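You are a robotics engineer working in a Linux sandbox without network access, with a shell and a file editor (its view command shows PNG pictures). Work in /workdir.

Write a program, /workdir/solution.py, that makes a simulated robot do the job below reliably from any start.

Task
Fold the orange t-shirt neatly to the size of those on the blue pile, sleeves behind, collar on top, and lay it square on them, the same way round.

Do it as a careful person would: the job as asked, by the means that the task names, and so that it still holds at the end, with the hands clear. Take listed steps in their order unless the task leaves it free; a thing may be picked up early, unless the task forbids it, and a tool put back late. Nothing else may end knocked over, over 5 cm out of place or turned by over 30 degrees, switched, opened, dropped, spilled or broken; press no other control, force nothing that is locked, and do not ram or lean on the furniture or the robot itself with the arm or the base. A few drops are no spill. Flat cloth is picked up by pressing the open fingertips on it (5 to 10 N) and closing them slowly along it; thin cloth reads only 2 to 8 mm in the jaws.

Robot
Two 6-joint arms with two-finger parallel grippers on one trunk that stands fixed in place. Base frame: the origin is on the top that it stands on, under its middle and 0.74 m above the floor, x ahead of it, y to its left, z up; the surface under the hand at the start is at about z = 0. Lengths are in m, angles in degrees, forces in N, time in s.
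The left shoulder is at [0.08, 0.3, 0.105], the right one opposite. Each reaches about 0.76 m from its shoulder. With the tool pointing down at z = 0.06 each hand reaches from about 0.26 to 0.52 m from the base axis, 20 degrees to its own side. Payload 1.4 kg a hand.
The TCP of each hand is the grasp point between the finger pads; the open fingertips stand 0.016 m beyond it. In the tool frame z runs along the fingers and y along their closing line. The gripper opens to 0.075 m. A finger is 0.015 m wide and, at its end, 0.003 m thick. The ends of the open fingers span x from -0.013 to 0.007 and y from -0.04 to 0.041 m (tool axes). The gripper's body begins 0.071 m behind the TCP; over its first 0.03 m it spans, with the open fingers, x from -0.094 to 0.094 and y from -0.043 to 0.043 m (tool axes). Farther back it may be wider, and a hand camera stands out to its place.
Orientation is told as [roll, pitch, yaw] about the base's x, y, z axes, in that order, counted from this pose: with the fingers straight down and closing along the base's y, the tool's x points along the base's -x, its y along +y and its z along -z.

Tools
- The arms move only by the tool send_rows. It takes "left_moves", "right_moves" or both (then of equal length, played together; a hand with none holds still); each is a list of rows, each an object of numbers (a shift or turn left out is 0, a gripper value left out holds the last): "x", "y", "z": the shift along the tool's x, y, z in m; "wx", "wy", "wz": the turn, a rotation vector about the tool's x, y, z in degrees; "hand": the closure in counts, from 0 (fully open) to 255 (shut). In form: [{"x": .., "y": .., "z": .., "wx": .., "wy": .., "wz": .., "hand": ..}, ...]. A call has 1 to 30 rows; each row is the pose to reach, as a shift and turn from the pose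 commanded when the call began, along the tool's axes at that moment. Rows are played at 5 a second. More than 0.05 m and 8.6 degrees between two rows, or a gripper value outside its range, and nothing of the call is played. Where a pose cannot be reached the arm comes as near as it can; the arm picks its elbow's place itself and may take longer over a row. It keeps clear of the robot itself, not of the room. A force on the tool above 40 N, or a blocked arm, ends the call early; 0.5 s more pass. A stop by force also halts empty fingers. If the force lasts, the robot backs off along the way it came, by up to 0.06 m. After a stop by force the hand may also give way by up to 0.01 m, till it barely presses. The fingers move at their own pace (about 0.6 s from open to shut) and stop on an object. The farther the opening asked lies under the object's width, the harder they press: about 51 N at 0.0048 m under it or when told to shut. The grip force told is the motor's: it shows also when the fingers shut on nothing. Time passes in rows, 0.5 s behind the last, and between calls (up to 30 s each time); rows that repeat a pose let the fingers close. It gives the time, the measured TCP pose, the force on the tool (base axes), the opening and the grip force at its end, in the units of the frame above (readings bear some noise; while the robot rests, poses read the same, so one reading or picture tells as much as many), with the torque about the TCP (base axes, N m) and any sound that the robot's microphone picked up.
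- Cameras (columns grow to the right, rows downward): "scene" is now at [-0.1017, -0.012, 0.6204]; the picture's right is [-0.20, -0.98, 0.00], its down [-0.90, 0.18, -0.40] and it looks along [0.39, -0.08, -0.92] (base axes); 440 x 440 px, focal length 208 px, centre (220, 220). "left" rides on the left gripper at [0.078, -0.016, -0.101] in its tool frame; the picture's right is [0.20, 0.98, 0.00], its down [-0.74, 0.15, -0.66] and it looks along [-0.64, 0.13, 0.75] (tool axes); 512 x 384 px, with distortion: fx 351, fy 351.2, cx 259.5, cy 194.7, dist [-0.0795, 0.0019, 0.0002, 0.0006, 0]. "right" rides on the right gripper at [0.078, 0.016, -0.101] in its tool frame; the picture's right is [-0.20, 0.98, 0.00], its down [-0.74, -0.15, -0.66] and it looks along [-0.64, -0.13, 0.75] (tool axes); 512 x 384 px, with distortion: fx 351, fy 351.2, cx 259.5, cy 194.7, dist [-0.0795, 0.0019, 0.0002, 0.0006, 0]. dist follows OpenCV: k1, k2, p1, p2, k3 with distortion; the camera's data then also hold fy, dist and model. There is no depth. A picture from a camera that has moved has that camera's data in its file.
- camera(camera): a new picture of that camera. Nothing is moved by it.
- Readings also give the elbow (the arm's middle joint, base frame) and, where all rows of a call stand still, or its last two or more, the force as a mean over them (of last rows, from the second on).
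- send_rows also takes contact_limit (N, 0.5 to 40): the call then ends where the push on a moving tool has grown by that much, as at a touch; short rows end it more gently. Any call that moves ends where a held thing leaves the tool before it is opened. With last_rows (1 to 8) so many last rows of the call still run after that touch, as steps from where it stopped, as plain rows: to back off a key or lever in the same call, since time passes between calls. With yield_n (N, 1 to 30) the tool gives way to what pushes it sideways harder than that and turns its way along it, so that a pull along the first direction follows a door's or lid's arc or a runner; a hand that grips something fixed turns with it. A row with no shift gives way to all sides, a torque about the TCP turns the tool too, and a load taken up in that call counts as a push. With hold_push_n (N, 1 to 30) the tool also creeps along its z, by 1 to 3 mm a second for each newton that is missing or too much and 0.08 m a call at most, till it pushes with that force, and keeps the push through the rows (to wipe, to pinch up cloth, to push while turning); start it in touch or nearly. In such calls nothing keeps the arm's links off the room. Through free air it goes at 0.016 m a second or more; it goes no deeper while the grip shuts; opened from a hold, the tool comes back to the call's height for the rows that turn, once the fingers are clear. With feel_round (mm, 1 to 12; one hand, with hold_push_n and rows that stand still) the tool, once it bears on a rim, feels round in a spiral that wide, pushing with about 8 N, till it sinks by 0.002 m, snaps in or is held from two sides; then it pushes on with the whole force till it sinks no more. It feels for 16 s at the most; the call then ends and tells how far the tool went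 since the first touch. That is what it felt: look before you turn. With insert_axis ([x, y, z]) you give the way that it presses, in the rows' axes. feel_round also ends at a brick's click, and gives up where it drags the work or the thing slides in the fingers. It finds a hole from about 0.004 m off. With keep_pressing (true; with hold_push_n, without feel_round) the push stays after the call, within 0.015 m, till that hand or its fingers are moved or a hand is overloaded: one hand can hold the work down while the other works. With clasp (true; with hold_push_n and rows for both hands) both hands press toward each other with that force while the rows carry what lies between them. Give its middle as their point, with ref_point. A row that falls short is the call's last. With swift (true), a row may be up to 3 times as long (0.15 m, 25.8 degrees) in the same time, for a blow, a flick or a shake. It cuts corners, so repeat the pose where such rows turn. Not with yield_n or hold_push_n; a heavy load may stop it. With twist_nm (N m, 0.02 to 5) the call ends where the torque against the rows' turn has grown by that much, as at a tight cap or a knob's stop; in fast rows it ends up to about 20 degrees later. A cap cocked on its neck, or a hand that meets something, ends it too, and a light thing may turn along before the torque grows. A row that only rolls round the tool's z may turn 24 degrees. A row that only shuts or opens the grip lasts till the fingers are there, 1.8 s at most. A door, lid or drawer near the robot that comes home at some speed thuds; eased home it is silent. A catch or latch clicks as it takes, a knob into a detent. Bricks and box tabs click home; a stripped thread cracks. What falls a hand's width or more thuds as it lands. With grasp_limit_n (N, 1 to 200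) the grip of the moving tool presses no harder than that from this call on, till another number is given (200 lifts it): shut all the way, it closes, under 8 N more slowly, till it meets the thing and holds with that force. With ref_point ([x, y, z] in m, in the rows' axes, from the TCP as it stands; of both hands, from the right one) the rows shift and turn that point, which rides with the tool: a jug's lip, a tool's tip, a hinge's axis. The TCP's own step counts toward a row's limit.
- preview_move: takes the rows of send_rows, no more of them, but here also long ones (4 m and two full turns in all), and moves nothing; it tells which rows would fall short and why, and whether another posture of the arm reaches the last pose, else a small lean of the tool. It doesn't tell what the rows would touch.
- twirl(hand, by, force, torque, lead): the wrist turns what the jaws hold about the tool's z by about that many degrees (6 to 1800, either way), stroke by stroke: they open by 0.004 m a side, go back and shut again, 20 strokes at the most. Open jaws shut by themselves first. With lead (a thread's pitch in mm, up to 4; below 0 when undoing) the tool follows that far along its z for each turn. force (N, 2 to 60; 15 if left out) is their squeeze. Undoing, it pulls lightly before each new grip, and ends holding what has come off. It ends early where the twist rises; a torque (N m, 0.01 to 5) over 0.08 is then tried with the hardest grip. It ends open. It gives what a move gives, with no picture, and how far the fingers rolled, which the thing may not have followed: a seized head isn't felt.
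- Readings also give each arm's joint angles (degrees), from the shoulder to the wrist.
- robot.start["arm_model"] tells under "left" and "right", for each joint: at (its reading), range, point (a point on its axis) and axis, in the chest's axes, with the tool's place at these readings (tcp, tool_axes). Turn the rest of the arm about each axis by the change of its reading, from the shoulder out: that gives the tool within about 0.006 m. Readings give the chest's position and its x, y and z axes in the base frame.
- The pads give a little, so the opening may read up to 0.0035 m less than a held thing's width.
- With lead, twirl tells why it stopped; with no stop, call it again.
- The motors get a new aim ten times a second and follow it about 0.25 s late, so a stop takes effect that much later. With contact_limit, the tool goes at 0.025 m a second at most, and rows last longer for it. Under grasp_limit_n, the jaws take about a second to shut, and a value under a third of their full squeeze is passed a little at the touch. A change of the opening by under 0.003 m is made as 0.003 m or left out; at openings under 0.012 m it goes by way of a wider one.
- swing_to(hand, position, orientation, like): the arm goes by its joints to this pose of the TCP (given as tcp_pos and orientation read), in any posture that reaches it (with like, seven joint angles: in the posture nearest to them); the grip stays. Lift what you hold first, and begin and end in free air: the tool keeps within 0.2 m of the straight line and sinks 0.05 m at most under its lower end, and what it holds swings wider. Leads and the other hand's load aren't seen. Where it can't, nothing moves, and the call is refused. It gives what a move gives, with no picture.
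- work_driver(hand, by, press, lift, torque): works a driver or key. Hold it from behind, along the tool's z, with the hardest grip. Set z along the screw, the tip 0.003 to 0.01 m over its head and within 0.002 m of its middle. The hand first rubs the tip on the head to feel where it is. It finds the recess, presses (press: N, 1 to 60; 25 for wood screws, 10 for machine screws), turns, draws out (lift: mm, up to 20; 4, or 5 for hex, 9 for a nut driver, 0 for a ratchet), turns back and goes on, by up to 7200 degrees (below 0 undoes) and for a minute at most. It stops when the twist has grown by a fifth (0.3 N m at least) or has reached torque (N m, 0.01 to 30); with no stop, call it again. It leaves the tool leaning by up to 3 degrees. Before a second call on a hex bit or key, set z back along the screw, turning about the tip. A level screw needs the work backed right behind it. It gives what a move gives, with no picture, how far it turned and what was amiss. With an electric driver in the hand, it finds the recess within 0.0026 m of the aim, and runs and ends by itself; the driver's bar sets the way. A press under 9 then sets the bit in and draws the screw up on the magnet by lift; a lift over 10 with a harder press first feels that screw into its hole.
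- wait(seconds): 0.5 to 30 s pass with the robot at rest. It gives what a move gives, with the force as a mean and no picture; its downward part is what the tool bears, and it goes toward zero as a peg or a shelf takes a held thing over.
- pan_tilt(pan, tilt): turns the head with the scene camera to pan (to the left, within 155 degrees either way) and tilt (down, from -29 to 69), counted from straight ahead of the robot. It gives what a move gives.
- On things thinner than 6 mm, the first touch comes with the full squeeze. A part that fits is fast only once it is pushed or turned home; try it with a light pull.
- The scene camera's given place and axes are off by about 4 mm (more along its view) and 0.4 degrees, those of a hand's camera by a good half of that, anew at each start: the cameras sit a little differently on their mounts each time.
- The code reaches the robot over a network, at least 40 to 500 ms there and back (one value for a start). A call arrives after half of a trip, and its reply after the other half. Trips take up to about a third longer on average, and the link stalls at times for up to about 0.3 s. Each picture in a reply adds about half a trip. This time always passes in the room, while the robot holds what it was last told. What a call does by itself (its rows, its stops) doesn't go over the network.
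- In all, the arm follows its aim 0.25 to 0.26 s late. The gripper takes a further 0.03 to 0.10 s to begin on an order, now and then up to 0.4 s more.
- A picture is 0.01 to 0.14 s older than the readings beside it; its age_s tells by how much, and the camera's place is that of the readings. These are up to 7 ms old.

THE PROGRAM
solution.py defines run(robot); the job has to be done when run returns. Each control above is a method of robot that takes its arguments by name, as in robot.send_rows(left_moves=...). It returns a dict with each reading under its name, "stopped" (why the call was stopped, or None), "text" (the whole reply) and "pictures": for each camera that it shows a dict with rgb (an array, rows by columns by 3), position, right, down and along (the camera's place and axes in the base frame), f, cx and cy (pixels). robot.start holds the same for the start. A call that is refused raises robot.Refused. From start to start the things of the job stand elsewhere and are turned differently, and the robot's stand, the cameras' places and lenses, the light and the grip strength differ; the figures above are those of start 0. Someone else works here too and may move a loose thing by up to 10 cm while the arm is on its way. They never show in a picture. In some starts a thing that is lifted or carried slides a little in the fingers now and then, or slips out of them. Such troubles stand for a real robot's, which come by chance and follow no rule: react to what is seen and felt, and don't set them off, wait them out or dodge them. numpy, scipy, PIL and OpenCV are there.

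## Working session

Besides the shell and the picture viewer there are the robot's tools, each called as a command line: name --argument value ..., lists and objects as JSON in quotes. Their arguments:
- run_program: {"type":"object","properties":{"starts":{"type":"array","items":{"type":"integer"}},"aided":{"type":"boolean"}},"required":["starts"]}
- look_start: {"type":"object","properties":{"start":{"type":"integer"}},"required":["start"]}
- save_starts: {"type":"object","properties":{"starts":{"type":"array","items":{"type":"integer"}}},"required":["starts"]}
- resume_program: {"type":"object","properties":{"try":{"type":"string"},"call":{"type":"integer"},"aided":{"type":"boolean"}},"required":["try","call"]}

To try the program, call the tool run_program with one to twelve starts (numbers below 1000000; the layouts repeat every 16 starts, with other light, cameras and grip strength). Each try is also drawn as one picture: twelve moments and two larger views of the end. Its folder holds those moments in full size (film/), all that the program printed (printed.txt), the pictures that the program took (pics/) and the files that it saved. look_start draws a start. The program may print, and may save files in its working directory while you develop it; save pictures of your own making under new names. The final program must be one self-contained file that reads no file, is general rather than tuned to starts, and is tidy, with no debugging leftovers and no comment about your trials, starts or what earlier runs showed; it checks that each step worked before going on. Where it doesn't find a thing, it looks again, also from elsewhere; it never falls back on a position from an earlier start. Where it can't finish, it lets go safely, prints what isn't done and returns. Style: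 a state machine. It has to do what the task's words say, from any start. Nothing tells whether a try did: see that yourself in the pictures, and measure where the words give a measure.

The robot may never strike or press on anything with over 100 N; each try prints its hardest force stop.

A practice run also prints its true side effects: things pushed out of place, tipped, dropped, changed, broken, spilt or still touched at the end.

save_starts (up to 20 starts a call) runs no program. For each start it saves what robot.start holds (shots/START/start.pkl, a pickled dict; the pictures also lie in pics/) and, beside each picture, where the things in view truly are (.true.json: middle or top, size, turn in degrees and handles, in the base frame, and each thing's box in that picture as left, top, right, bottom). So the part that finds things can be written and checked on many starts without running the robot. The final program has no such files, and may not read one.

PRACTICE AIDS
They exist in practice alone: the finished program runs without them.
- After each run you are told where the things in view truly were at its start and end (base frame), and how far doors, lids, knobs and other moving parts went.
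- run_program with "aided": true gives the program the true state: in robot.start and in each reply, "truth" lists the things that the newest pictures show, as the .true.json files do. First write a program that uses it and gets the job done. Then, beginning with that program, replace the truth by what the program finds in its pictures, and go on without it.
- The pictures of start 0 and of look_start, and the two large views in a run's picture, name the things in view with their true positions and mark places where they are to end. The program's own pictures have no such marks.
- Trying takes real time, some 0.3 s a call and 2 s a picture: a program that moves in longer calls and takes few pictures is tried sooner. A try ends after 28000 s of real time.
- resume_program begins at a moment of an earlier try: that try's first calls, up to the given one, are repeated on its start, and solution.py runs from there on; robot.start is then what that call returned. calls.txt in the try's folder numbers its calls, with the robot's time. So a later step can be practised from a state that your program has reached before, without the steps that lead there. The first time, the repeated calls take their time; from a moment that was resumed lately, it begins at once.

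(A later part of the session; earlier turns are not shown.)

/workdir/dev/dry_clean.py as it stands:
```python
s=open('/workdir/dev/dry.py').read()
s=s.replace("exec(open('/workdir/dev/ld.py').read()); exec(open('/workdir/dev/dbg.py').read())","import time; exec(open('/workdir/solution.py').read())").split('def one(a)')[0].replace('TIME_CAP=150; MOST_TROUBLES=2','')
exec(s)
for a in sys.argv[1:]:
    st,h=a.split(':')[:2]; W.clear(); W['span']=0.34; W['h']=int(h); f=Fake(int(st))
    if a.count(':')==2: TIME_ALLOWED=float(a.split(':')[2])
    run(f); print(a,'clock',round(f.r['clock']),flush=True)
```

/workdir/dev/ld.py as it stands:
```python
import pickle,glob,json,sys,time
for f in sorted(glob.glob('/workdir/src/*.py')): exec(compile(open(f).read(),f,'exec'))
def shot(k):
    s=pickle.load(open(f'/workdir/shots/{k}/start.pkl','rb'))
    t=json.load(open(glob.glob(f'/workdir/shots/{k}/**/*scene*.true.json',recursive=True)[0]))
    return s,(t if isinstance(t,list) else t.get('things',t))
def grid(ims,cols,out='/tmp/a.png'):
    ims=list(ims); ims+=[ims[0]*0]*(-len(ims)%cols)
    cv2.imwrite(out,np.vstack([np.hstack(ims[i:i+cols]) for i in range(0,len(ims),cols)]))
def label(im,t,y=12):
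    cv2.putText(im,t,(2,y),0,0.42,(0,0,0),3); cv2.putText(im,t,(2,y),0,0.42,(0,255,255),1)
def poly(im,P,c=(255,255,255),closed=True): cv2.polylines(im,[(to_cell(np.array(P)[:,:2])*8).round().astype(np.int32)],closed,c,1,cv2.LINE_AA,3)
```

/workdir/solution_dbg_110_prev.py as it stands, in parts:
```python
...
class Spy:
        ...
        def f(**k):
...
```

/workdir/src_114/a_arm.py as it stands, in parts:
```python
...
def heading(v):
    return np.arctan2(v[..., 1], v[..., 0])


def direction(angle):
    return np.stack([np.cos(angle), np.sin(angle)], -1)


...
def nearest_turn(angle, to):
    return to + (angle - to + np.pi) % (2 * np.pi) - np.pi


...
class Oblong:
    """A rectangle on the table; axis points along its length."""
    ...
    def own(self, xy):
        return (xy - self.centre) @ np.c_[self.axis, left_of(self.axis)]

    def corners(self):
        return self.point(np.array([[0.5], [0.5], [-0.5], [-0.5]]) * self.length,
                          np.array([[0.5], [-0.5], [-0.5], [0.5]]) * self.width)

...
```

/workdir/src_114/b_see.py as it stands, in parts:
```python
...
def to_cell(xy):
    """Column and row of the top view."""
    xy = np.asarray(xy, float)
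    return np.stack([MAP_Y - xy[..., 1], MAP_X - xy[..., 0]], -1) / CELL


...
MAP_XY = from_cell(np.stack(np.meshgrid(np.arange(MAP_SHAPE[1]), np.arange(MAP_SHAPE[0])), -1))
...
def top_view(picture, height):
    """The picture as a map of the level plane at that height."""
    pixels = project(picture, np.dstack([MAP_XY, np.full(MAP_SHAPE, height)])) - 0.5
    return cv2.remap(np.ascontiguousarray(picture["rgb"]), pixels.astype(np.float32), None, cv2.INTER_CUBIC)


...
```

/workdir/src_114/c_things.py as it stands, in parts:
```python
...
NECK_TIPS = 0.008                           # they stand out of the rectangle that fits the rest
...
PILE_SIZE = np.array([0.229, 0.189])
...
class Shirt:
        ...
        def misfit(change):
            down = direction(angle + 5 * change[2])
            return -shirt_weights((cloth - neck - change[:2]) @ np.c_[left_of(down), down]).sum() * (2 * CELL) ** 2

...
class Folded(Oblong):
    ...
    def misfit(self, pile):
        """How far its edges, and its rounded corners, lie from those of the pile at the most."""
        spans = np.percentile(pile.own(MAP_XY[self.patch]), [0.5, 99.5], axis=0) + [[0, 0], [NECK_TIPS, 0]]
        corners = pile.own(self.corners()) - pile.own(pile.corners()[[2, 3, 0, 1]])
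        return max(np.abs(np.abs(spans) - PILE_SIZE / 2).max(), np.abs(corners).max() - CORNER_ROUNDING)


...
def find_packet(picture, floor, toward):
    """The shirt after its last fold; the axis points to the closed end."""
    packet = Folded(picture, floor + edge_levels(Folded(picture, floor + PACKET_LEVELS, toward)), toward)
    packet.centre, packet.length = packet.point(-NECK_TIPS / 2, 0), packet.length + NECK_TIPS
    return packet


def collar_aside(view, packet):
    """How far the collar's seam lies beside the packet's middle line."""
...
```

run_program --starts '[1000,1001,1002,1003,1004,1005,1006,1007,1008,1009,1010,1011]' --aided false

```text
start 1000: the program ran to its end; ended at 2101 s after 1122 calls; force stops 0; side effects: none; picture: runs/114_start1000/film.png
truly, at the start (base frame, m): orange t-shirt middle [0.347, 0.228, 0.028], its own corners (two of the hem, then the upper outer ends) [[0.41, 0.211, 0.002], [0.381, 0.298, 0.002], [0.35, 0.325, 0.001], [0.392, 0.146, 0.001]], the middle of its top edge [0.247, 0.248, 0.002], 21% lying open; folded blue t-shirt middle [0.226, -0.108, 0.031], turned 109.0 degrees; folded blue t-shirt middle [0.218, -0.118, 0.01], turned 106.0 degrees
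truly, at the end (base frame, m): orange t-shirt middle [0.242, -0.141, 0.053], its own corners (two of the hem, then the upper outer ends) [[0.205, -0.22, 0.043], [0.148, -0.097, 0.046], [0.157, -0.136, 0.044], [0.207, -0.25, 0.05]], the middle of its top edge [0.154, -0.203, 0.043], 33% lying open; folded blue t-shirt middle [0.231, -0.14, 0.031], turned 124.0 degrees; folded blue t-shirt middle [0.228, -0.136, 0.01], turned 119.0 degrees
spread: the fingers keep closing on nothing
Not done: the shirt does not lie neatly folded on the pile.

start 1001: the program ran to its end; ended at 319 s after 143 calls; force stops 0; side effects: none; picture: runs/114_start1001/film.png
truly, at the start (base frame, m): orange t-shirt middle [0.259, 0.08, 0.028], its own corners (two of the hem, then the upper outer ends) [[0.324, 0.072, 0.002], [0.282, 0.153, 0.002], [0.248, 0.175, 0.001], [0.316, 0.005, 0.001]], the middle of its top edge [0.157, 0.084, 0.002], 21% lying open; folded blue t-shirt middle [0.326, -0.16, 0.031], turned 81.0 degrees; folded blue t-shirt middle [0.317, -0.157, 0.01], turned 79.0 degrees
truly, at the end (base frame, m): orange t-shirt middle [0.346, -0.161, 0.053], its own corners (two of the hem, then the upper outer ends) [[0.27, -0.176, 0.049], [0.283, -0.159, 0.05], [0.301, -0.107, 0.051], [0.343, -0.119, 0.068]], the middle of its top edge [0.228, -0.119, 0.043], 30% lying open; folded blue t-shirt middle [0.326, -0.16, 0.031], turned 81.0 degrees; folded blue t-shirt middle [0.317, -0.157, 0.01], turned 79.0 degrees
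The shirt is folded and lies square on the pile.

start 1002: the program ran to its end; ended at 274 s after 141 calls; force stops 0; side effects: none; picture: runs/114_start1002/film.png
truly, at the start (base frame, m): orange t-shirt middle [0.249, 0.245, 0.028], its own corners (two of the hem, then the upper outer ends) [[0.307, 0.215, 0.002], [0.296, 0.306, 0.002], [0.272, 0.339, 0.001], [0.276, 0.156, 0.001]], the middle of its top edge [0.155, 0.285, 0.002], 20% lying open; folded blue t-shirt middle [0.309, -0.168, 0.031], turned 87.0 degrees; folded blue t-shirt middle [0.299, -0.168, 0.01], turned 84.0 degrees
truly, at the end (base frame, m): orange t-shirt middle [0.314, -0.167, 0.053], its own corners (two of the hem, then the upper outer ends) [[0.214, -0.202, 0.049], [0.231, -0.147, 0.051], [0.248, -0.14, 0.051], [0.287, -0.156, 0.056]], the middle of its top edge [0.202, -0.163, 0.044], 30% lying open; folded blue t-shirt middle [0.31, -0.168, 0.031], turned 87.0 degrees; folded blue t-shirt middle [0.299, -0.168, 0.01], turned 84.0 degrees
The shirt is folded and lies square on the pile.

start 1003: the program ran to its end; ended at 1890 s after 945 calls; force stops 10, the hardest at 48 N; side effects: none; picture: runs/114_start1003/film.png
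truly, at the start (base frame, m): orange t-shirt middle [0.16, 0.06, 0.028], its own corners (two of the hem, then the upper outer ends) [[0.184, 0.121, 0.002], [0.094, 0.101, 0.002], [0.064, 0.074, 0.001], [0.246, 0.096, 0.001]], the middle of its top edge [0.13, -0.037, 0.002], 21% lying open; folded blue t-shirt middle [0.587, 0.073, 0.031], turned 165.0 degrees; folded blue t-shirt middle [0.587, 0.064, 0.01], turned 162.0 degrees
truly, at the end (base frame, m): orange t-shirt middle [0.584, 0.084, 0.054], its own corners (two of the hem, then the upper outer ends) [[0.615, 0.009, 0.05], [0.573, 0.014, 0.05], [0.613, 0.027, 0.058], [0.567, 0.039, 0.05]], the middle of its top edge [0.577, -0.029, 0.043], 29% lying open; folded blue t-shirt middle [0.59, 0.073, 0.031], turned 166.0 degrees
carry: a move ended early: stopped in row 2 (right hand): the force on the tool passed its limit at 40 N (the readings are from after the stop); the commanded pose is now the measured one
turn_over: the fingers keep closing on nothing
carry: a move ended early: stopped in row 6 (right hand): the force on the tool passed its limit at 44 N (the readings are from after the stop); the commanded pose is now the measured one
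carry: a move ended early: stopped in row 2 (right hand): the force on the tool passed its limit at 40 N (the readings are from after the stop); the commanded pose is now the measured one
carry: a move ended early: stopped in row 2 (right hand): the force on the tool passed its limit at 40 N (the readings are from after the stop); the commanded pose is now the measured one
carry: a move ended early: stopped in row 6 (right hand): the force on the tool passed its limit at 46 N (the readings are from after the stop); the commanded pose is now the measured one
The shirt is folded and lies square on the pile.

start 1004: the program ran to its end; ended at 225 s after 115 calls; force stops 0; side effects: none; picture: runs/114_start1004/film.png
truly, at the start (base frame, m): orange t-shirt middle [0.205, -0.067, 0.028], its own corners (two of the hem, then the upper outer ends) [[0.141, -0.052, 0.002], [0.174, -0.138, 0.002], [0.205, -0.164, 0.001], [0.157, 0.013, 0.001]], the middle of its top edge [0.306, -0.084, 0.002], 20% lying open; folded blue t-shirt middle [0.261, 0.311, 0.031], turned -95.0 degrees; folded blue t-shirt middle [0.271, 0.31, 0.01], turned -97.0 degrees
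truly, at the end (base frame, m): orange t-shirt middle [0.236, 0.325, 0.053], its own corners (two of the hem, then the upper outer ends) [[0.296, 0.362, 0.05], [0.3, 0.333, 0.05], [0.275, 0.339, 0.059], [0.227, 0.386, 0.058]], the middle of its top edge [0.362, 0.309, 0.043], 31% lying open; folded blue t-shirt middle [0.261, 0.311, 0.031], turned -95.0 degrees; folded blue t-shirt middle [0.271, 0.31, 0.01], turned -97.0 degrees
The shirt is folded and lies square on the pile.

start 1005: the program ran to its end; ended at 987 s after 551 calls; force stops 0; side effects: none; picture: runs/114_start1005/film.png
truly, at the start (base frame, m): orange t-shirt middle [0.205, 0.106, 0.028], its own corners (two of the hem, then the upper outer ends) [[0.27, 0.109, 0.002], [0.215, 0.183, 0.002], [0.178, 0.199, 0.001], [0.273, 0.042, 0.001]], the middle of its top edge [0.103, 0.094, 0.002], 20% lying open; folded blue t-shirt middle [0.277, -0.289, 0.031], turned 109.0 degrees; folded blue t-shirt middle [0.268, -0.299, 0.01], turned 106.0 degrees
truly, at the end (base frame, m): orange t-shirt middle [0.293, -0.29, 0.054], its own corners (two of the hem, then the upper outer ends) [[0.242, -0.394, 0.045], [0.208, -0.254, 0.046], [0.264, -0.27, 0.052], [0.229, -0.357, 0.046]], the middle of its top edge [0.174, -0.301, 0.043], 30% lying open; folded blue t-shirt middle [0.277, -0.29, 0.031], turned 109.0 degrees; folded blue t-shirt middle [0.268, -0.299, 0.01], turned 106.0 degrees
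fold_across: the arms would come too near each other
The shirt is folded and lies square on the pile.

start 1006: the program ran to its end; ended at 456 s after 257 calls; force stops 0; side effects: none; picture: runs/114_start1006/film.png
truly, at the start (base frame, m): orange t-shirt middle [0.212, -0.058, 0.028], its own corners (two of the hem, then the upper outer ends) [[0.147, -0.048, 0.002], [0.186, -0.131, 0.002], [0.22, -0.154, 0.001], [0.158, 0.018, 0.001]], the middle of its top edge [0.313, -0.066, 0.002], 20% lying open; folded blue t-shirt middle [0.263, 0.251, 0.031], turned -84.0 degrees; folded blue t-shirt middle [0.275, 0.26, 0.01], turned -86.0 degrees
truly, at the end (base frame, m): orange t-shirt middle [0.237, 0.253, 0.054], its own corners (two of the hem, then the upper outer ends) [[0.29, 0.284, 0.05], [0.3, 0.242, 0.05], [0.298, 0.277, 0.05], [0.281, 0.309, 0.051]], the middle of its top edge [0.356, 0.269, 0.043], 29% lying open; folded blue t-shirt middle [0.263, 0.251, 0.031], turned -84.0 degrees; folded blue t-shirt middle [0.275, 0.26, 0.01], turned -86.0 degrees
The shirt is folded and lies square on the pile.

start 1007: the program ran to its end; ended at 283 s after 144 calls; force stops 0; side effects: none; picture: runs/114_start1007/film.png
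truly, at the start (base frame, m): orange t-shirt middle [0.281, 0.118, 0.028], its own corners (two of the hem, then the upper outer ends) [[0.341, 0.092, 0.002], [0.326, 0.182, 0.002], [0.299, 0.213, 0.001], [0.313, 0.031, 0.001]], the middle of its top edge [0.185, 0.153, 0.002], 21% lying open; folded blue t-shirt middle [0.286, -0.184, 0.031], turned 89.0 degrees; folded blue t-shirt middle [0.276, -0.186, 0.01], turned 87.0 degrees
truly, at the end (base frame, m): orange t-shirt middle [0.289, -0.197, 0.053], its own corners (two of the hem, then the upper outer ends) [[0.212, -0.245, 0.048], [0.198, -0.176, 0.052], [0.215, -0.195, 0.051], [0.286, -0.2, 0.054]], the middle of its top edge [0.169, -0.194, 0.041], 30% lying open; folded blue t-shirt middle [0.286, -0.184, 0.031], turned 89.0 degrees; folded blue t-shirt middle [0.276, -0.186, 0.01], turned 87.0 degrees
The shirt is folded and lies square on the pile.

start 1008: the program ran to its end; ended at 1299 s after 730 calls; force stops 0; side effects: none; picture: runs/114_start1008/film.png
truly, at the start (base frame, m): orange t-shirt middle [0.203, -0.054, 0.028], its own corners (two of the hem, then the upper outer ends) [[0.143, -0.027, 0.002], [0.159, -0.118, 0.002], [0.186, -0.149, 0.001], [0.17, 0.034, 0.001]], the middle of its top edge [0.299, -0.088, 0.002], 20% lying open; folded blue t-shirt middle [0.266, 0.238, 0.031], turned -60.0 degrees; folded blue t-shirt middle [0.272, 0.243, 0.01], turned -62.0 degrees
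truly, at the end (base frame, m): orange t-shirt middle [0.246, 0.221, 0.055], its own corners (two of the hem, then the upper outer ends) [[0.273, 0.308, 0.054], [0.262, 0.272, 0.049], [0.263, 0.283, 0.065], [0.3, 0.186, 0.045]], the middle of its top edge [0.352, 0.288, 0.043], 29% lying open; folded blue t-shirt middle [0.259, 0.241, 0.031], turned -57.0 degrees; folded blue t-shirt middle [0.268, 0.245, 0.01], turned -61.0 degrees
The shirt is folded and lies square on the pile.

start 1009: the program ran to its end; ended at 1213 s after 636 calls; force stops 1, the hardest at 40 N; side effects: none; picture: runs/114_start1009/film.png
truly, at the start (base frame, m): orange t-shirt middle [0.357, 0.169, 0.028], its own corners (two of the hem, then the upper outer ends) [[0.418, 0.147, 0.002], [0.396, 0.236, 0.002], [0.367, 0.265, 0.001], [0.395, 0.084, 0.001]], the middle of its top edge [0.258, 0.197, 0.002], 20% lying open; folded blue t-shirt middle [0.404, -0.183, 0.031], turned 81.0 degrees; folded blue t-shirt middle [0.394, -0.181, 0.01], turned 78.0 degrees
truly, at the end (base frame, m): orange t-shirt middle [0.421, -0.185, 0.055], its own corners (two of the hem, then the upper outer ends) [[0.343, -0.218, 0.049], [0.349, -0.164, 0.052], [0.362, -0.196, 0.047], [0.399, -0.166, 0.061]], the middle of its top edge [0.305, -0.152, 0.043], 29% lying open; folded blue t-shirt middle [0.404, -0.184, 0.031], turned 81.0 degrees; folded blue t-shirt middle [0.394, -0.181, 0.01], turned 78.0 degrees
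fold_first_side: a move ended early: stopped in row 8 (right hand): the force on the tool passed its limit at 40 N (the readings are from after the stop); the commanded pose is now the measured one
The shirt is folded and lies square on the pile.

start 1010: the program ran to its end; ended at 627 s after 301 calls; force stops 1, the hardest at 40 N; side effects: none; picture: runs/114_start1010/film.png
truly, at the start (base frame, m): orange t-shirt middle [0.31, 0.121, 0.028], its own corners (two of the hem, then the upper outer ends) [[0.375, 0.123, 0.002], [0.321, 0.198, 0.002], [0.284, 0.214, 0.001], [0.377, 0.056, 0.001]], the middle of its top edge [0.208, 0.11, 0.002], 20% lying open; folded blue t-shirt middle [0.365, -0.209, 0.031], turned 78.0 degrees; folded blue t-shirt middle [0.356, -0.207, 0.01], turned 75.0 degrees
truly, at the end (base frame, m): orange t-shirt middle [0.384, -0.207, 0.053], its own corners (two of the hem, then the upper outer ends) [[0.301, -0.203, 0.051], [0.33, -0.147, 0.051], [0.325, -0.213, 0.05], [0.368, -0.167, 0.058]], the middle of its top edge [0.265, -0.185, 0.043], 30% lying open; folded blue t-shirt middle [0.366, -0.209, 0.031], turned 78.0 degrees; folded blue t-shirt middle [0.356, -0.207, 0.01], turned 75.0 degrees
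spread: the fingers keep closing on nothing
The shirt is folded and lies square on the pile.

start 1011: the program ran to its end; ended at 460 s after 219 calls; force stops 1, the hardest at 40 N; side effects: none; picture: runs/114_start1011/film.png
truly, at the start (base frame, m): orange t-shirt middle [0.297, 0.196, 0.028], its own corners (two of the hem, then the upper outer ends) [[0.361, 0.206, 0.002], [0.299, 0.274, 0.002], [0.26, 0.286, 0.001], [0.371, 0.14, 0.001]], the middle of its top edge [0.197, 0.173, 0.002], 20% lying open; folded blue t-shirt middle [0.352, -0.151, 0.031], turned 81.0 degrees; folded blue t-shirt middle [0.342, -0.148, 0.01], turned 78.0 degrees
truly, at the end (base frame, m): orange t-shirt middle [0.362, -0.14, 0.053], its own corners (two of the hem, then the upper outer ends) [[0.276, -0.122, 0.049], [0.303, -0.083, 0.05], [0.311, -0.144, 0.052], [0.348, -0.103, 0.062]], the middle of its top edge [0.247, -0.129, 0.044], 29% lying open; folded blue t-shirt middle [0.352, -0.152, 0.031], turned 80.0 degrees; folded blue t-shirt middle [0.342, -0.148, 0.01], turned 78.0 degrees
spread: a move ended early: stopped in row 1 (left hand): the held thing left the tool; the commanded pose is now the measured one
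The shirt is folded and lies square on the pile.
```

```bash
cd /workdir && ls runs/114_start1001/pics | tail -4 && cat $(ls runs/114_start1001/pics/*scene*.json | tail -1) | head -c 600; echo; cat > dev/judge.py <<'E'
import glob,json
exec(open('/workdir/dev/ld.py').read())
from PIL import Image
# true top blue shirt (x, y, turn), true middle of the orange shirt's top edge
T={1000:(0.231,-0.14,124,0.154,-0.203),1001:(0.326,-0.16,81,0.228,-0.119),1002:(0.31,-0.168,87,0.202,-0.163),1003:(0.59,0.073,166,0.577,-0.029),1004:(0.261,0.311,-95,0.362,0.309),1005:(0.277,-0.29,109,0.174,-0.301),1006:(0.263,0.251,-84,0.356,0.269),1007:(0.286,-0.184,89,0.169,-0.194),1008:(0.259,0.241,-57,0.352,0.288),1009:(0.404,-0.184,81,0.305,-0.152),1010:(0.366,-0.209,78,0.265,-0.185),1011:(0.352,-0.152,80,0.247,-0.129)}
def load(f):
    d=json.load(open(f[:-4]+'.json')); p={k:(np.array(v) if isinstance(v,list) else v) for k,v in d.items()}; p['rgb']=np.array(Image.open(f).convert('RGB')); return p
if __name__=='__main__':
  ims=[]
  for st,(x,y,yaw,nx,ny) in T.items():
    pic=load(sorted(glob.glob('/workdir/runs/114_start%d/pics/*scene*.png'%st),key=lambda f:int(f.split('/')[-1].split('_')[0]))[-1])
    pile=Oblong((x,y),direction(np.radians(yaw+90)),*PILE_SIZE); p=find_packet(pic,0.042,-pile.axis); view=top_view(pic,0.048)
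    pts=pile.own(MAP_XY[p.patch]); lo,hi=np.percentile(pts,[0.5,99.5],axis=0); hi[0]+=NECK_TIPS
    print(st,'%.3f x %.3f fill %.2f over %.3f'%(p.length,p.width,p.fill,p.overhang),'edges',np.r_[hi-PILE_SIZE/2,-lo-PILE_SIZE/2].round(3),'turn %.0f'%np.degrees(nearest_turn(heading(-p.axis)-heading(pile.axis),0)),'misfit %.3f'%p.misfit(pile),'collar %.3f'%collar_aside(view,p),'true neck on pile',pile.own(np.array([nx,ny])).round(3))
    v=np.ascontiguousarray(top_view(pic,0.054)[...,::-1]); c=to_cell(pile.centre); M=cv2.getRotationMatrix2D((float(c[0]),float(c[1])),-np.degrees(heading(pile.axis)),2.1); M[:,2]+=np.array([165,165])-c
    im=cv2.warpAffine(v,M,(330,330),flags=cv2.INTER_CUBIC)
    for g,col in ((0,(255,255,255)),(0.05,(0,255,0))): cv2.polylines(im,[(np.c_[to_cell(Oblong(pile.centre,pile.axis,*PILE_SIZE+g).corners()),np.ones(4)]@M.T).round().astype(np.int32)],True,col,1)
    label(im,str(st)); ims.append(im)
  grid(ims,4)
E
python3 dev/judge.py
```

```text
166_scene.json
166_scene.png
170_scene.json
170_scene.png
{"position": [-0.0872, 0.0002, 0.6336], "right": [0.0021, -1.0, 0.0], "down": [-0.8199, -0.0018, -0.5726], "along": [0.5726, 0.0012, -0.8199], "f": 193.9, "cx": 220.0, "cy": 220.0, "age_s": 0.095}
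1000 0.225 x 0.214 fill 0.97 over 0.010 edges [-0.003  0.022  0.004  0.012] turn -8 misfit 0.033 collar 0.047 true neck on pile [0.099 0.009]
1001 0.239 x 0.190 fill 0.98 over 0.009 edges [ 0.005 -0.003  0.006  0.014] turn -7 misfit 0.018 collar 0.003 true neck on pile [ 0.103 -0.025]
1002 0.216 x 0.204 fill 0.96 over 0.010 edges [ 0.006  0.006 -0.018  0.013] turn -2 misfit 0.018 collar 0.009 true neck on pile [0.108 0.001]
1003 0.228 x 0.192 fill 0.96 over 0.014 edges [0.006 0.002 0.008 0.011] turn 7 misfit 0.019 collar 0.018 true neck on pile [0.102 0.012]
1004 0.232 x 0.194 fill 0.97 over 0.012 edges [-0.001  0.008  0.003  0.001] turn -3 misfit 0.008 collar 0.007 true neck on pile [0.101 0.007]
1005 0.225 x 0.200 fill 0.97 over 0.009 edges [ 0.005  0.003 -0.007  0.009] turn 3 misfit 0.009 collar 0.007 true neck on pile [ 0.101 -0.023]
1006 0.231 x 0.191 fill 0.96 over 0.012 edges [-0.02  -0.004  0.023  0.008] turn -2 misfit 0.023 collar 0.003 true neck on pile [0.094 0.008]
1007 0.229 x 0.197 fill 0.96 over 0.006 edges [ 0.017  0.017 -0.013 -0.007] turn 2 misfit 0.017 collar 0.018 true neck on pile [0.117 0.012]
1008 0.226 x 0.189 fill 0.95 over 0.011 edges [ 0.001 -0.001  0.003  0.004] turn -6 misfit 0.012 collar 0.002 true neck on pile [ 0.104 -0.011]
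1009 0.242 x 0.187 fill 0.98 over 0.008 edges [ 0.    -0.003  0.016  0.003] turn 1 misfit 0.016 collar 0.009 true neck on pile [ 0.103 -0.016]
1010 0.231 x 0.195 fill 0.98 over 0.013 edges [ 0.013 -0.008 -0.009  0.015] turn -2 misfit 0.015 collar 0.019 true neck on pile [ 0.104 -0.002]
1011 0.221 x 0.191 fill 0.97 over 0.014 edges [ 0.012 -0.011 -0.018  0.013] turn -2 misfit 0.018 collar 0.021 true neck on pile [ 0.107 -0.004]
```

View /tmp/a.png

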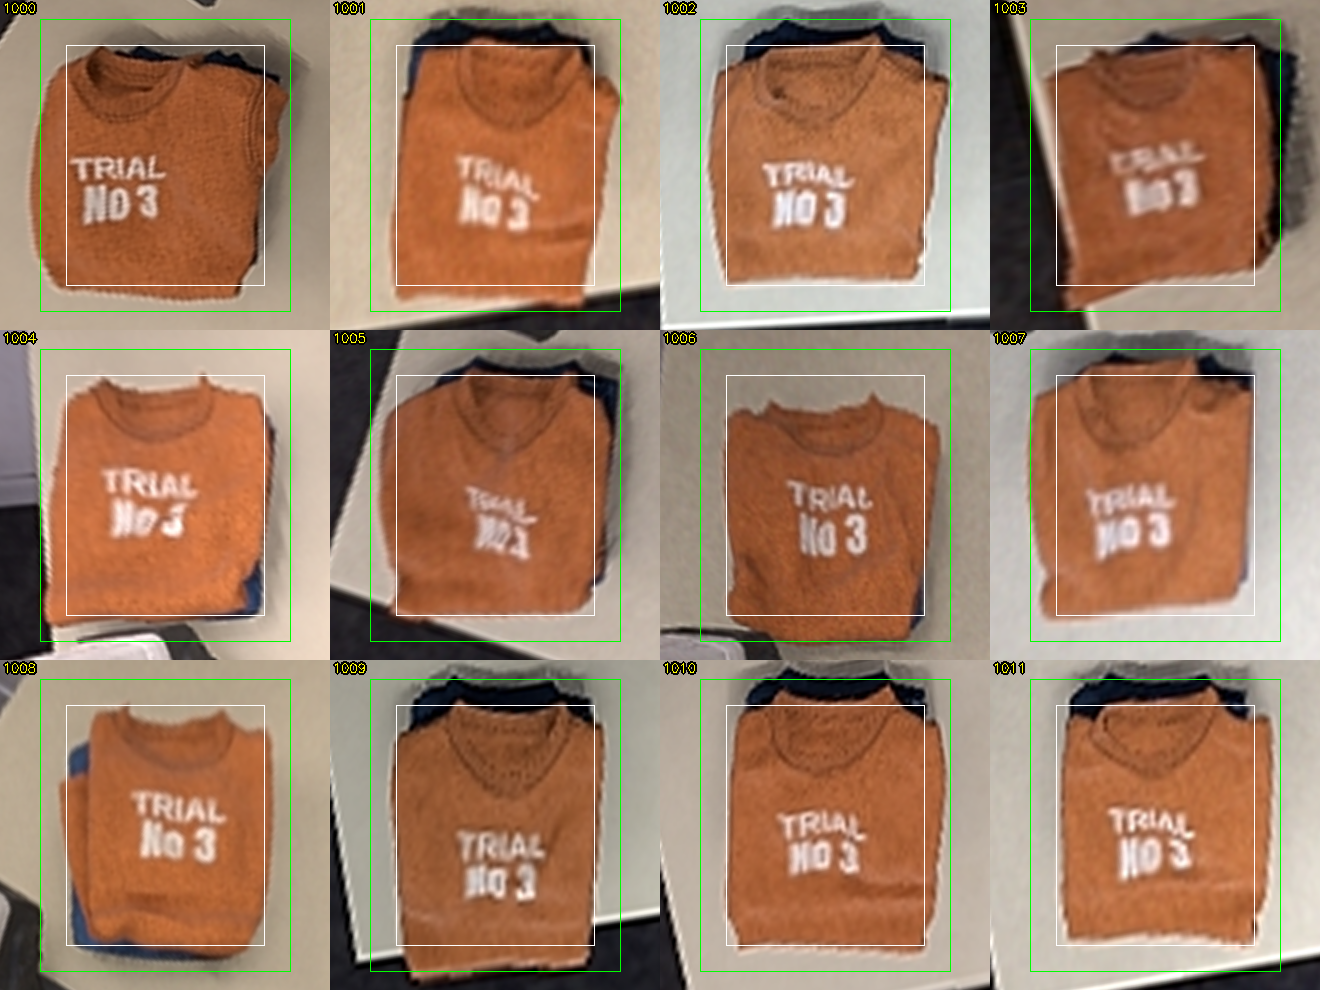

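```bash
cd /workdir && cmp solution.py solution_114.py && echo identical && grep -n "REAL_TIME_ALLOWED\|REAL_PACE\|TIME_ALLOWED" solution.py src/*.py && wc -l solution.py && grep -n "open(\|pickle\|truth\|imwrite\|\.save(" solution.py | head
```

```text
identical
solution.py:1557:TIME_ALLOWED, ROUND_TIME = 3600, 350        # s on the robot's clock: till the last fold begins; from a heap to a fold
solution.py:1558:REAL_TIME_ALLOWED, REAL_PACE = 10600, 5     # s of real time, and about how many of them pass in one of the robot's
solution.py:1605:        self.deadline = time.monotonic() + REAL_TIME_ALLOWED
solution.py:1608:        return min(TIME_ALLOWED - self.hands.reading["clock"], (self.deadline - time.monotonic()) / REAL_PACE)
src/f_job.py:18:TIME_ALLOWED, ROUND_TIME = 3600, 350        # s on the robot's clock: till the last fold begins; from a heap to a fold
src/f_job.py:19:REAL_TIME_ALLOWED, REAL_PACE = 10600, 5     # s of real time, and about how many of them pass in one of the robot's
src/f_job.py:66:        self.deadline = time.monotonic() + REAL_TIME_ALLOWED
src/f_job.py:69:        return min(TIME_ALLOWED - self.hands.reading["clock"], (self.deadline - time.monotonic()) / REAL_PACE)
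1944 solution.py
334:    def first_open(self, ways):
1821:        self.hands.follow(self.hands.first_open(ways), step=0.035)
```

```bash
cd /workdir && sed -n 1,40p solution.py && echo ... && sed -n 1550,1700p solution.py && grep -n "time_left\|time\.\(monotonic\|sleep\|time\)" solution.py
```

```text
"""Folds the orange t-shirt and lays it on the blue pile.

The job is a state machine (class Job):

    assess <-> spread, turn_over       the shirt is hung up and laid down till it lies flat, face up
    fold_first_side, fold_second_side  both sides go onto its back, with their sleeves
    fold_across, smooth                the shoulders go back over the hem, which brings the collar on top
    inspect <-> slide, carry           the folded shirt (the packet) is measured and taken to the pile
    finish, or learn -> assess         it is measured there, and folded anew if it doesn't lie well

A step that fails leads to recover, and from there back into the job or to give_up.
Lengths are in m and angles in radians, unless they are handed to np.radians.
"""
import contextlib
import itertools
import time

import cv2
import numpy as np
from scipy import ndimage, optimize
from scipy.spatial.transform import Rotation

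# ---------------------------------------------------------------- the arms

SIDES = ("left", "right")
SIGN = {"left": 1, "right": -1}
ARM_BASE = {"left": np.array([0.06, 0.3]), "right": np.array([0.06, -0.3])}
SHOULDER = np.array([0.02, 0.105])          # out from the first axis, and up
UPPER_ARM, FOREARM, FOREARM_BEND = 0.264, 0.2522, np.radians(13.76)
WRIST_LINK = 0.074
TIP_BEYOND_TCP = 0.016
WRIST_TO_TIP = np.array([0.044, 0.0, 0.166 + TIP_BEYOND_TCP])   # tool axes
JOINT_LOW = np.radians([-140, -60, 20, -85, -80, -114])
JOINT_HIGH = np.radians([140, 115, 168, 85, 80, 114])
UPRIGHT = [0, 0, 1]
TOOL_DOWN = np.diag([-1.0, 1.0, -1.0])
TOOL_AHEAD = np.array([[0.0, 0, 1], [0, 1, 0], [-1, 0, 0]])
FULL_OPENING = 0.075
ELBOW_SIDEWAYS = 0.365                      # the elbows may always go this far out
GRIPPER_BALLS = np.array([[0, 0.035, -0.015], [0, -0.035, -0.015], [-0.078, 0.052, -0.073], [-0.078, -0.052, -0.073],
...
LOOSE_WIDTHS, LOOSE_OVERHANG = np.array([-0.01, 0.04]), 0.028       # the widths beyond that between the folds
CURLED_LENGTH = 0.215                       # a shorter packet may have its collar curled back
TOLERANCE, OVERHANG = 0.024, 0.018          # on the pile: from its size and edges, and what may show beyond the outline
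FIRST_MARGIN = 0.004                        # a first result that keeps these only just is done once more
COLLAR_ASIDE = 0.03                         # from the packet's middle
MOST_LANDING_ERROR = np.array([0.02, 0.02, 0.08])
MOST_SLIDES, MOST_CARRIES, MOST_ADJUSTMENTS, MOST_TROUBLES = 3, 3, 3, 14
TIME_ALLOWED, ROUND_TIME = 3600, 350        # s on the robot's clock: till the last fold begins; from a heap to a fold
REAL_TIME_ALLOWED, REAL_PACE = 10600, 5     # s of real time, and about how many of them pass in one of the robot's


class Take:
    """A way to take the shirt up: the state that does it, the grips, and where the shirt is then laid."""

    def __init__(self, state, grips, lay, patch, hold=None, trusts=None):
        self.state, self.grips, self.lay, self.patch, self.hold, self.trusts = state, grips, lay, patch, hold, trusts
        self.spots = [grip.spot for grip in grips.values()]

    def feasible(self, hands):
        line = self.spots[0] - self.spots[-1]
        turn = self.lay.slant - heading(-left_of(line)) if line.any() else 0.0
        try:
            choose_frames(hands, self.grips, self.lay.ends(np.linalg.norm(line)), turn)
        except Trouble:
            return False
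        return True

    def repeats(self, missed):
        return any(len(old) == len(self.spots) and np.abs(np.subtract(old, self.spots)).max() < 0.02 for old in missed)


def kind_of(hold):
    return next((kind for kind in (TOP_HOLDS, HEM_HOLDS, SIDE_HOLDS) if hold in kind), None)


class Job:
    """The state machine: each state is a method that does one step and returns the next state."""

    def __init__(self, robot):
        self.robot, self.table = robot, Table()
        self.hands = Hands(robot, self.table)
        self.head = self.planner = self.picture = self.shirt = self.take = self.packet = self.way = None
        self.floor = 0.0                    # the height of what the shirt lies on
        self.down = None                    # the way from collar to hem, where the last step tells it
        self.missed = []                    # spots at which the cloth, as it lies now, could not be pinched
        self.ends = []                      # where the hands last let go, and how surely each held a corner
        self.fold_error = 0.0               # how much too far out the first fold has come to lie at the shoulder
        self.strip_width = STRIP_WIDTH
        self.shortfall = 0.003              # how much longer the packet is folded, as it comes to lie shorter
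        self.landing_error = np.zeros(3)    # how far along, aside and round from its aim the packet has come to lie
        self.margin = FIRST_MARGIN
        self.holds_used = []                # since the last first fold
        self.troubled = []                  # the states that have failed since the shirt was last taken up
        self.lays = self.slides = self.carries = 0
        self.resume = self.assess
        self.deadline = time.monotonic() + REAL_TIME_ALLOWED

    def time_left(self):
        return min(TIME_ALLOWED - self.hands.reading["clock"], (self.deadline - time.monotonic()) / REAL_PACE)

    # ---- looking

    def look(self):
        """A top view of the shirt with the hands out of the way; the head turns till shirt and pile are both seen."""
        park(self.hands)
        for head in HEAD_POSES:
            if head != self.head:
                self.robot.pan_tilt(pan=head[0], tilt=head[1])
                self.head = head
            self.take_picture()
            cloth = MAP_XY[orange_patch(top_view(self.picture, self.table.pile_top))]
            if self.table.pile is not None and len(cloth) * CELL ** 2 > 0.005:
                if self.planner is None or np.linalg.norm(self.table.pile.centre - self.planner.pile.centre) > 0.02:
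                    self.planner = Planner(self.hands)
                self.floor = self.table.floor(cloth.mean(0))
                return top_view(self.picture, self.floor + CLOTH_TOP)
        raise Trouble("the shirt or the pile is not to be seen")

    def take_picture(self):
        self.picture, table = self.hands.picture("scene"), self.table
        if table.pile is None:
            measure_table(table, self.picture)
            table.pile = find_pile(self.picture, table.pile_top)
        else:
            table.pile = track_pile(self.picture, table.pile, table.pile_top)

    def goal(self, error=(0, 0, 0)):
        """The packet's place on the pile, less this error; its axis points away from the collar."""
        goal = self.packet.moved(self.table.pile.centre, -self.table.pile.axis)
        return goal.moved(goal.point(-error[0], -error[1]), direction(heading(goal.axis) - error[2]))

    # ---- getting the shirt flat

    def assess(self):
        """Chooses the best thing to do with the shirt as it lies, of those that the arms can do."""
        if self.time_left() < 0:
            return self.give_up
        view = self.look()
        self.shirt = Shirt(view, self.table, self.down)
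        if self.shirt.score < 0.55 and self.down is not None:
            self.shirt, self.down = Shirt(view, self.table), None
        self.lays, self.slides, self.carries = self.lays + 1, 0, 0
        handles, doubts = self.open_handles()
        for self.take in itertools.chain(self.takes_to_fold(handles, doubts), self.takes_to_turn(handles, doubts),
                                         self.takes_to_spread()):
            if not self.take.repeats(self.missed) and self.take.feasible(self.hands):
                return self.take.state
        self.missed = []
        raise Trouble("no hand can get at the shirt")

    def open_handles(self):
        """Grips for the shoulders, hem corners and sleeves, and for each the doubt that it lies open."""
        shirt, corners, handles, doubts = self.shirt, corners_of(self.shirt.patch), {}, {}
        hem_open = shirt.shows([0, SHIRT_LENGTH], 0.15, within=0.022 if shirt.score < FOLD_SCORE else 0.036)
        for k, uv in enumerate(HANDLES):
            if not corners or shirt.score < (0.55 if self.down is not None else 0.6 if k in HEMS else 0.66):
                continue
            if k in SHOULDERS:
                spots = shirt.point(uv + np.outer(np.arange(0, 0.05, 0.005), [0, 1]))
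                covered = ((sample(shirt.depth, spots) > 0.012) & (self.table.inside(spots) > 0.01)
                           & (sample(self.planner.clear, spots) > 0.035))
                grip = Grip(spots[covered.argmax()], shirt.down)
                doubt = 6 * (0.8 - shirt.shows(uv, 0.045)) if covered.any() else BARRED
            else:
                grips = [Grip(tip + CORNER_BITE * inward, inward) for tip, inward, _ in corners]
                astray = [np.linalg.norm(grip.spot - shirt.point(uv)) for grip in grips]
                grip = grips[np.argmin(astray)]
                doubt = (max(100 * (min(astray) - 0.04), 8 * (0.5 - hem_open)) if k in HEMS
                         else 100 * (min(astray) - 0.06))
            if doubt <= np.clip(15 * (shirt.score - 0.68), 0, 3.5):
                handles[k], doubts[k] = grip, max(doubt, 0)
        return handles, doubts

    def takes_to_fold(self, handles, doubts):
        shirt, planner, nearer = self.shirt, self.planner, self.fold_error + (STRIP_WIDTH - self.strip_width) / 2
        shoulder, sleeve = np.array([FOLD_HOLD[0] - [nearer, 0], SLEEVE_HOLD]) * [planner.first_side, 1]
        hem = HEMS[planner.first_side > 0]
        leniency = 0.02 * min(self.lays, 20)
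        if (shirt.face_up and shirt.score > FOLD_SCORE and doubts.get(hem, BARRED) <= leniency
                and min(shirt.shows(shoulder, 0.06), shirt.shows(sleeve, 0.08, within=0.025)) > 0.75 - leniency):
            grips = planner.by_hand([Grip(shirt.point(shoulder), shirt.across, opening=0.04, slack=15, border=False),
                                     handles[hem]])
            if planner.pair_cost(*(grip.spot for grip in grips)) < 3 + 5 * leniency:
                yield Take(self.fold_first_side, dict(zip(SIDES, grips)), planner.fold_lay, shirt.patch)

    def takes_to_turn(self, handles, doubts):
        """Two of the handles, those first that lead to the first fold soonest and haven't just been tried."""
        costs, score, used = {}, self.shirt.score, self.holds_used
        for hold, to_go in self.planner.to_go.items():
            in_a_row = len(list(itertools.takewhile(lambda old: kind_of(old) == kind_of(hold), used[::-1])))
            too_rumpled = hold in SIDE_HOLDS and score < SIDE_HOLD_SCORE and used
1605:        self.deadline = time.monotonic() + REAL_TIME_ALLOWED
1607:    def time_left(self):
1608:        return min(TIME_ALLOWED - self.hands.reading["clock"], (self.deadline - time.monotonic()) / REAL_PACE)
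1645:        if self.time_left() < 0:
1847:            margin = self.margin * (self.time_left() > 2 * ROUND_TIME)
1868:        return self.assess if self.time_left() > ROUND_TIME else self.give_up
1906:        return self.recover if len(self.troubled) < MOST_TROUBLES and self.time_left() > 0 else self.give_up
```

```bash
cd /workdir && grep -n "#" solution.py | grep -i "start\b\|trial\|try \|run \|debug\|earlier\|seen in\|L[0-9]" | head -20; grep -n "print(" solution.py | head -40
```

```text
1895:        print("The shirt is folded and lies square on the pile.")
1913:        print("Not done: the shirt does not lie neatly folded on the pile.")
1943:            print(f"{state.__name__}: {trouble}")
```

```bash
cd /workdir && sed -i 's/^REAL_TIME_ALLOWED, REAL_PACE = 10600, 5 /REAL_TIME_ALLOWED, REAL_PACE = 23000, 5 /' src/f_job.py solution.py && diff solution_114.py solution.py; python3 -c "
import ast;ast.parse(open('solution.py').read())
import solution;print('imports', solution.REAL_TIME_ALLOWED, callable(solution.run))" && timeout 200 python3 dev/dry_clean.py 1:3 2>&1 | tail -15; diff solution_114.py solution.py | wc -l
```

```text
1558c1558
< REAL_TIME_ALLOWED, REAL_PACE = 10600, 5     # s of real time, and about how many of them pass in one of the robot's
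---
> REAL_TIME_ALLOWED, REAL_PACE = 23000, 5     # s of real time, and about how many of them pass in one of the robot's
imports 23000 True
The shirt is folded and lies square on the pile.
1:3 clock 150
4
```

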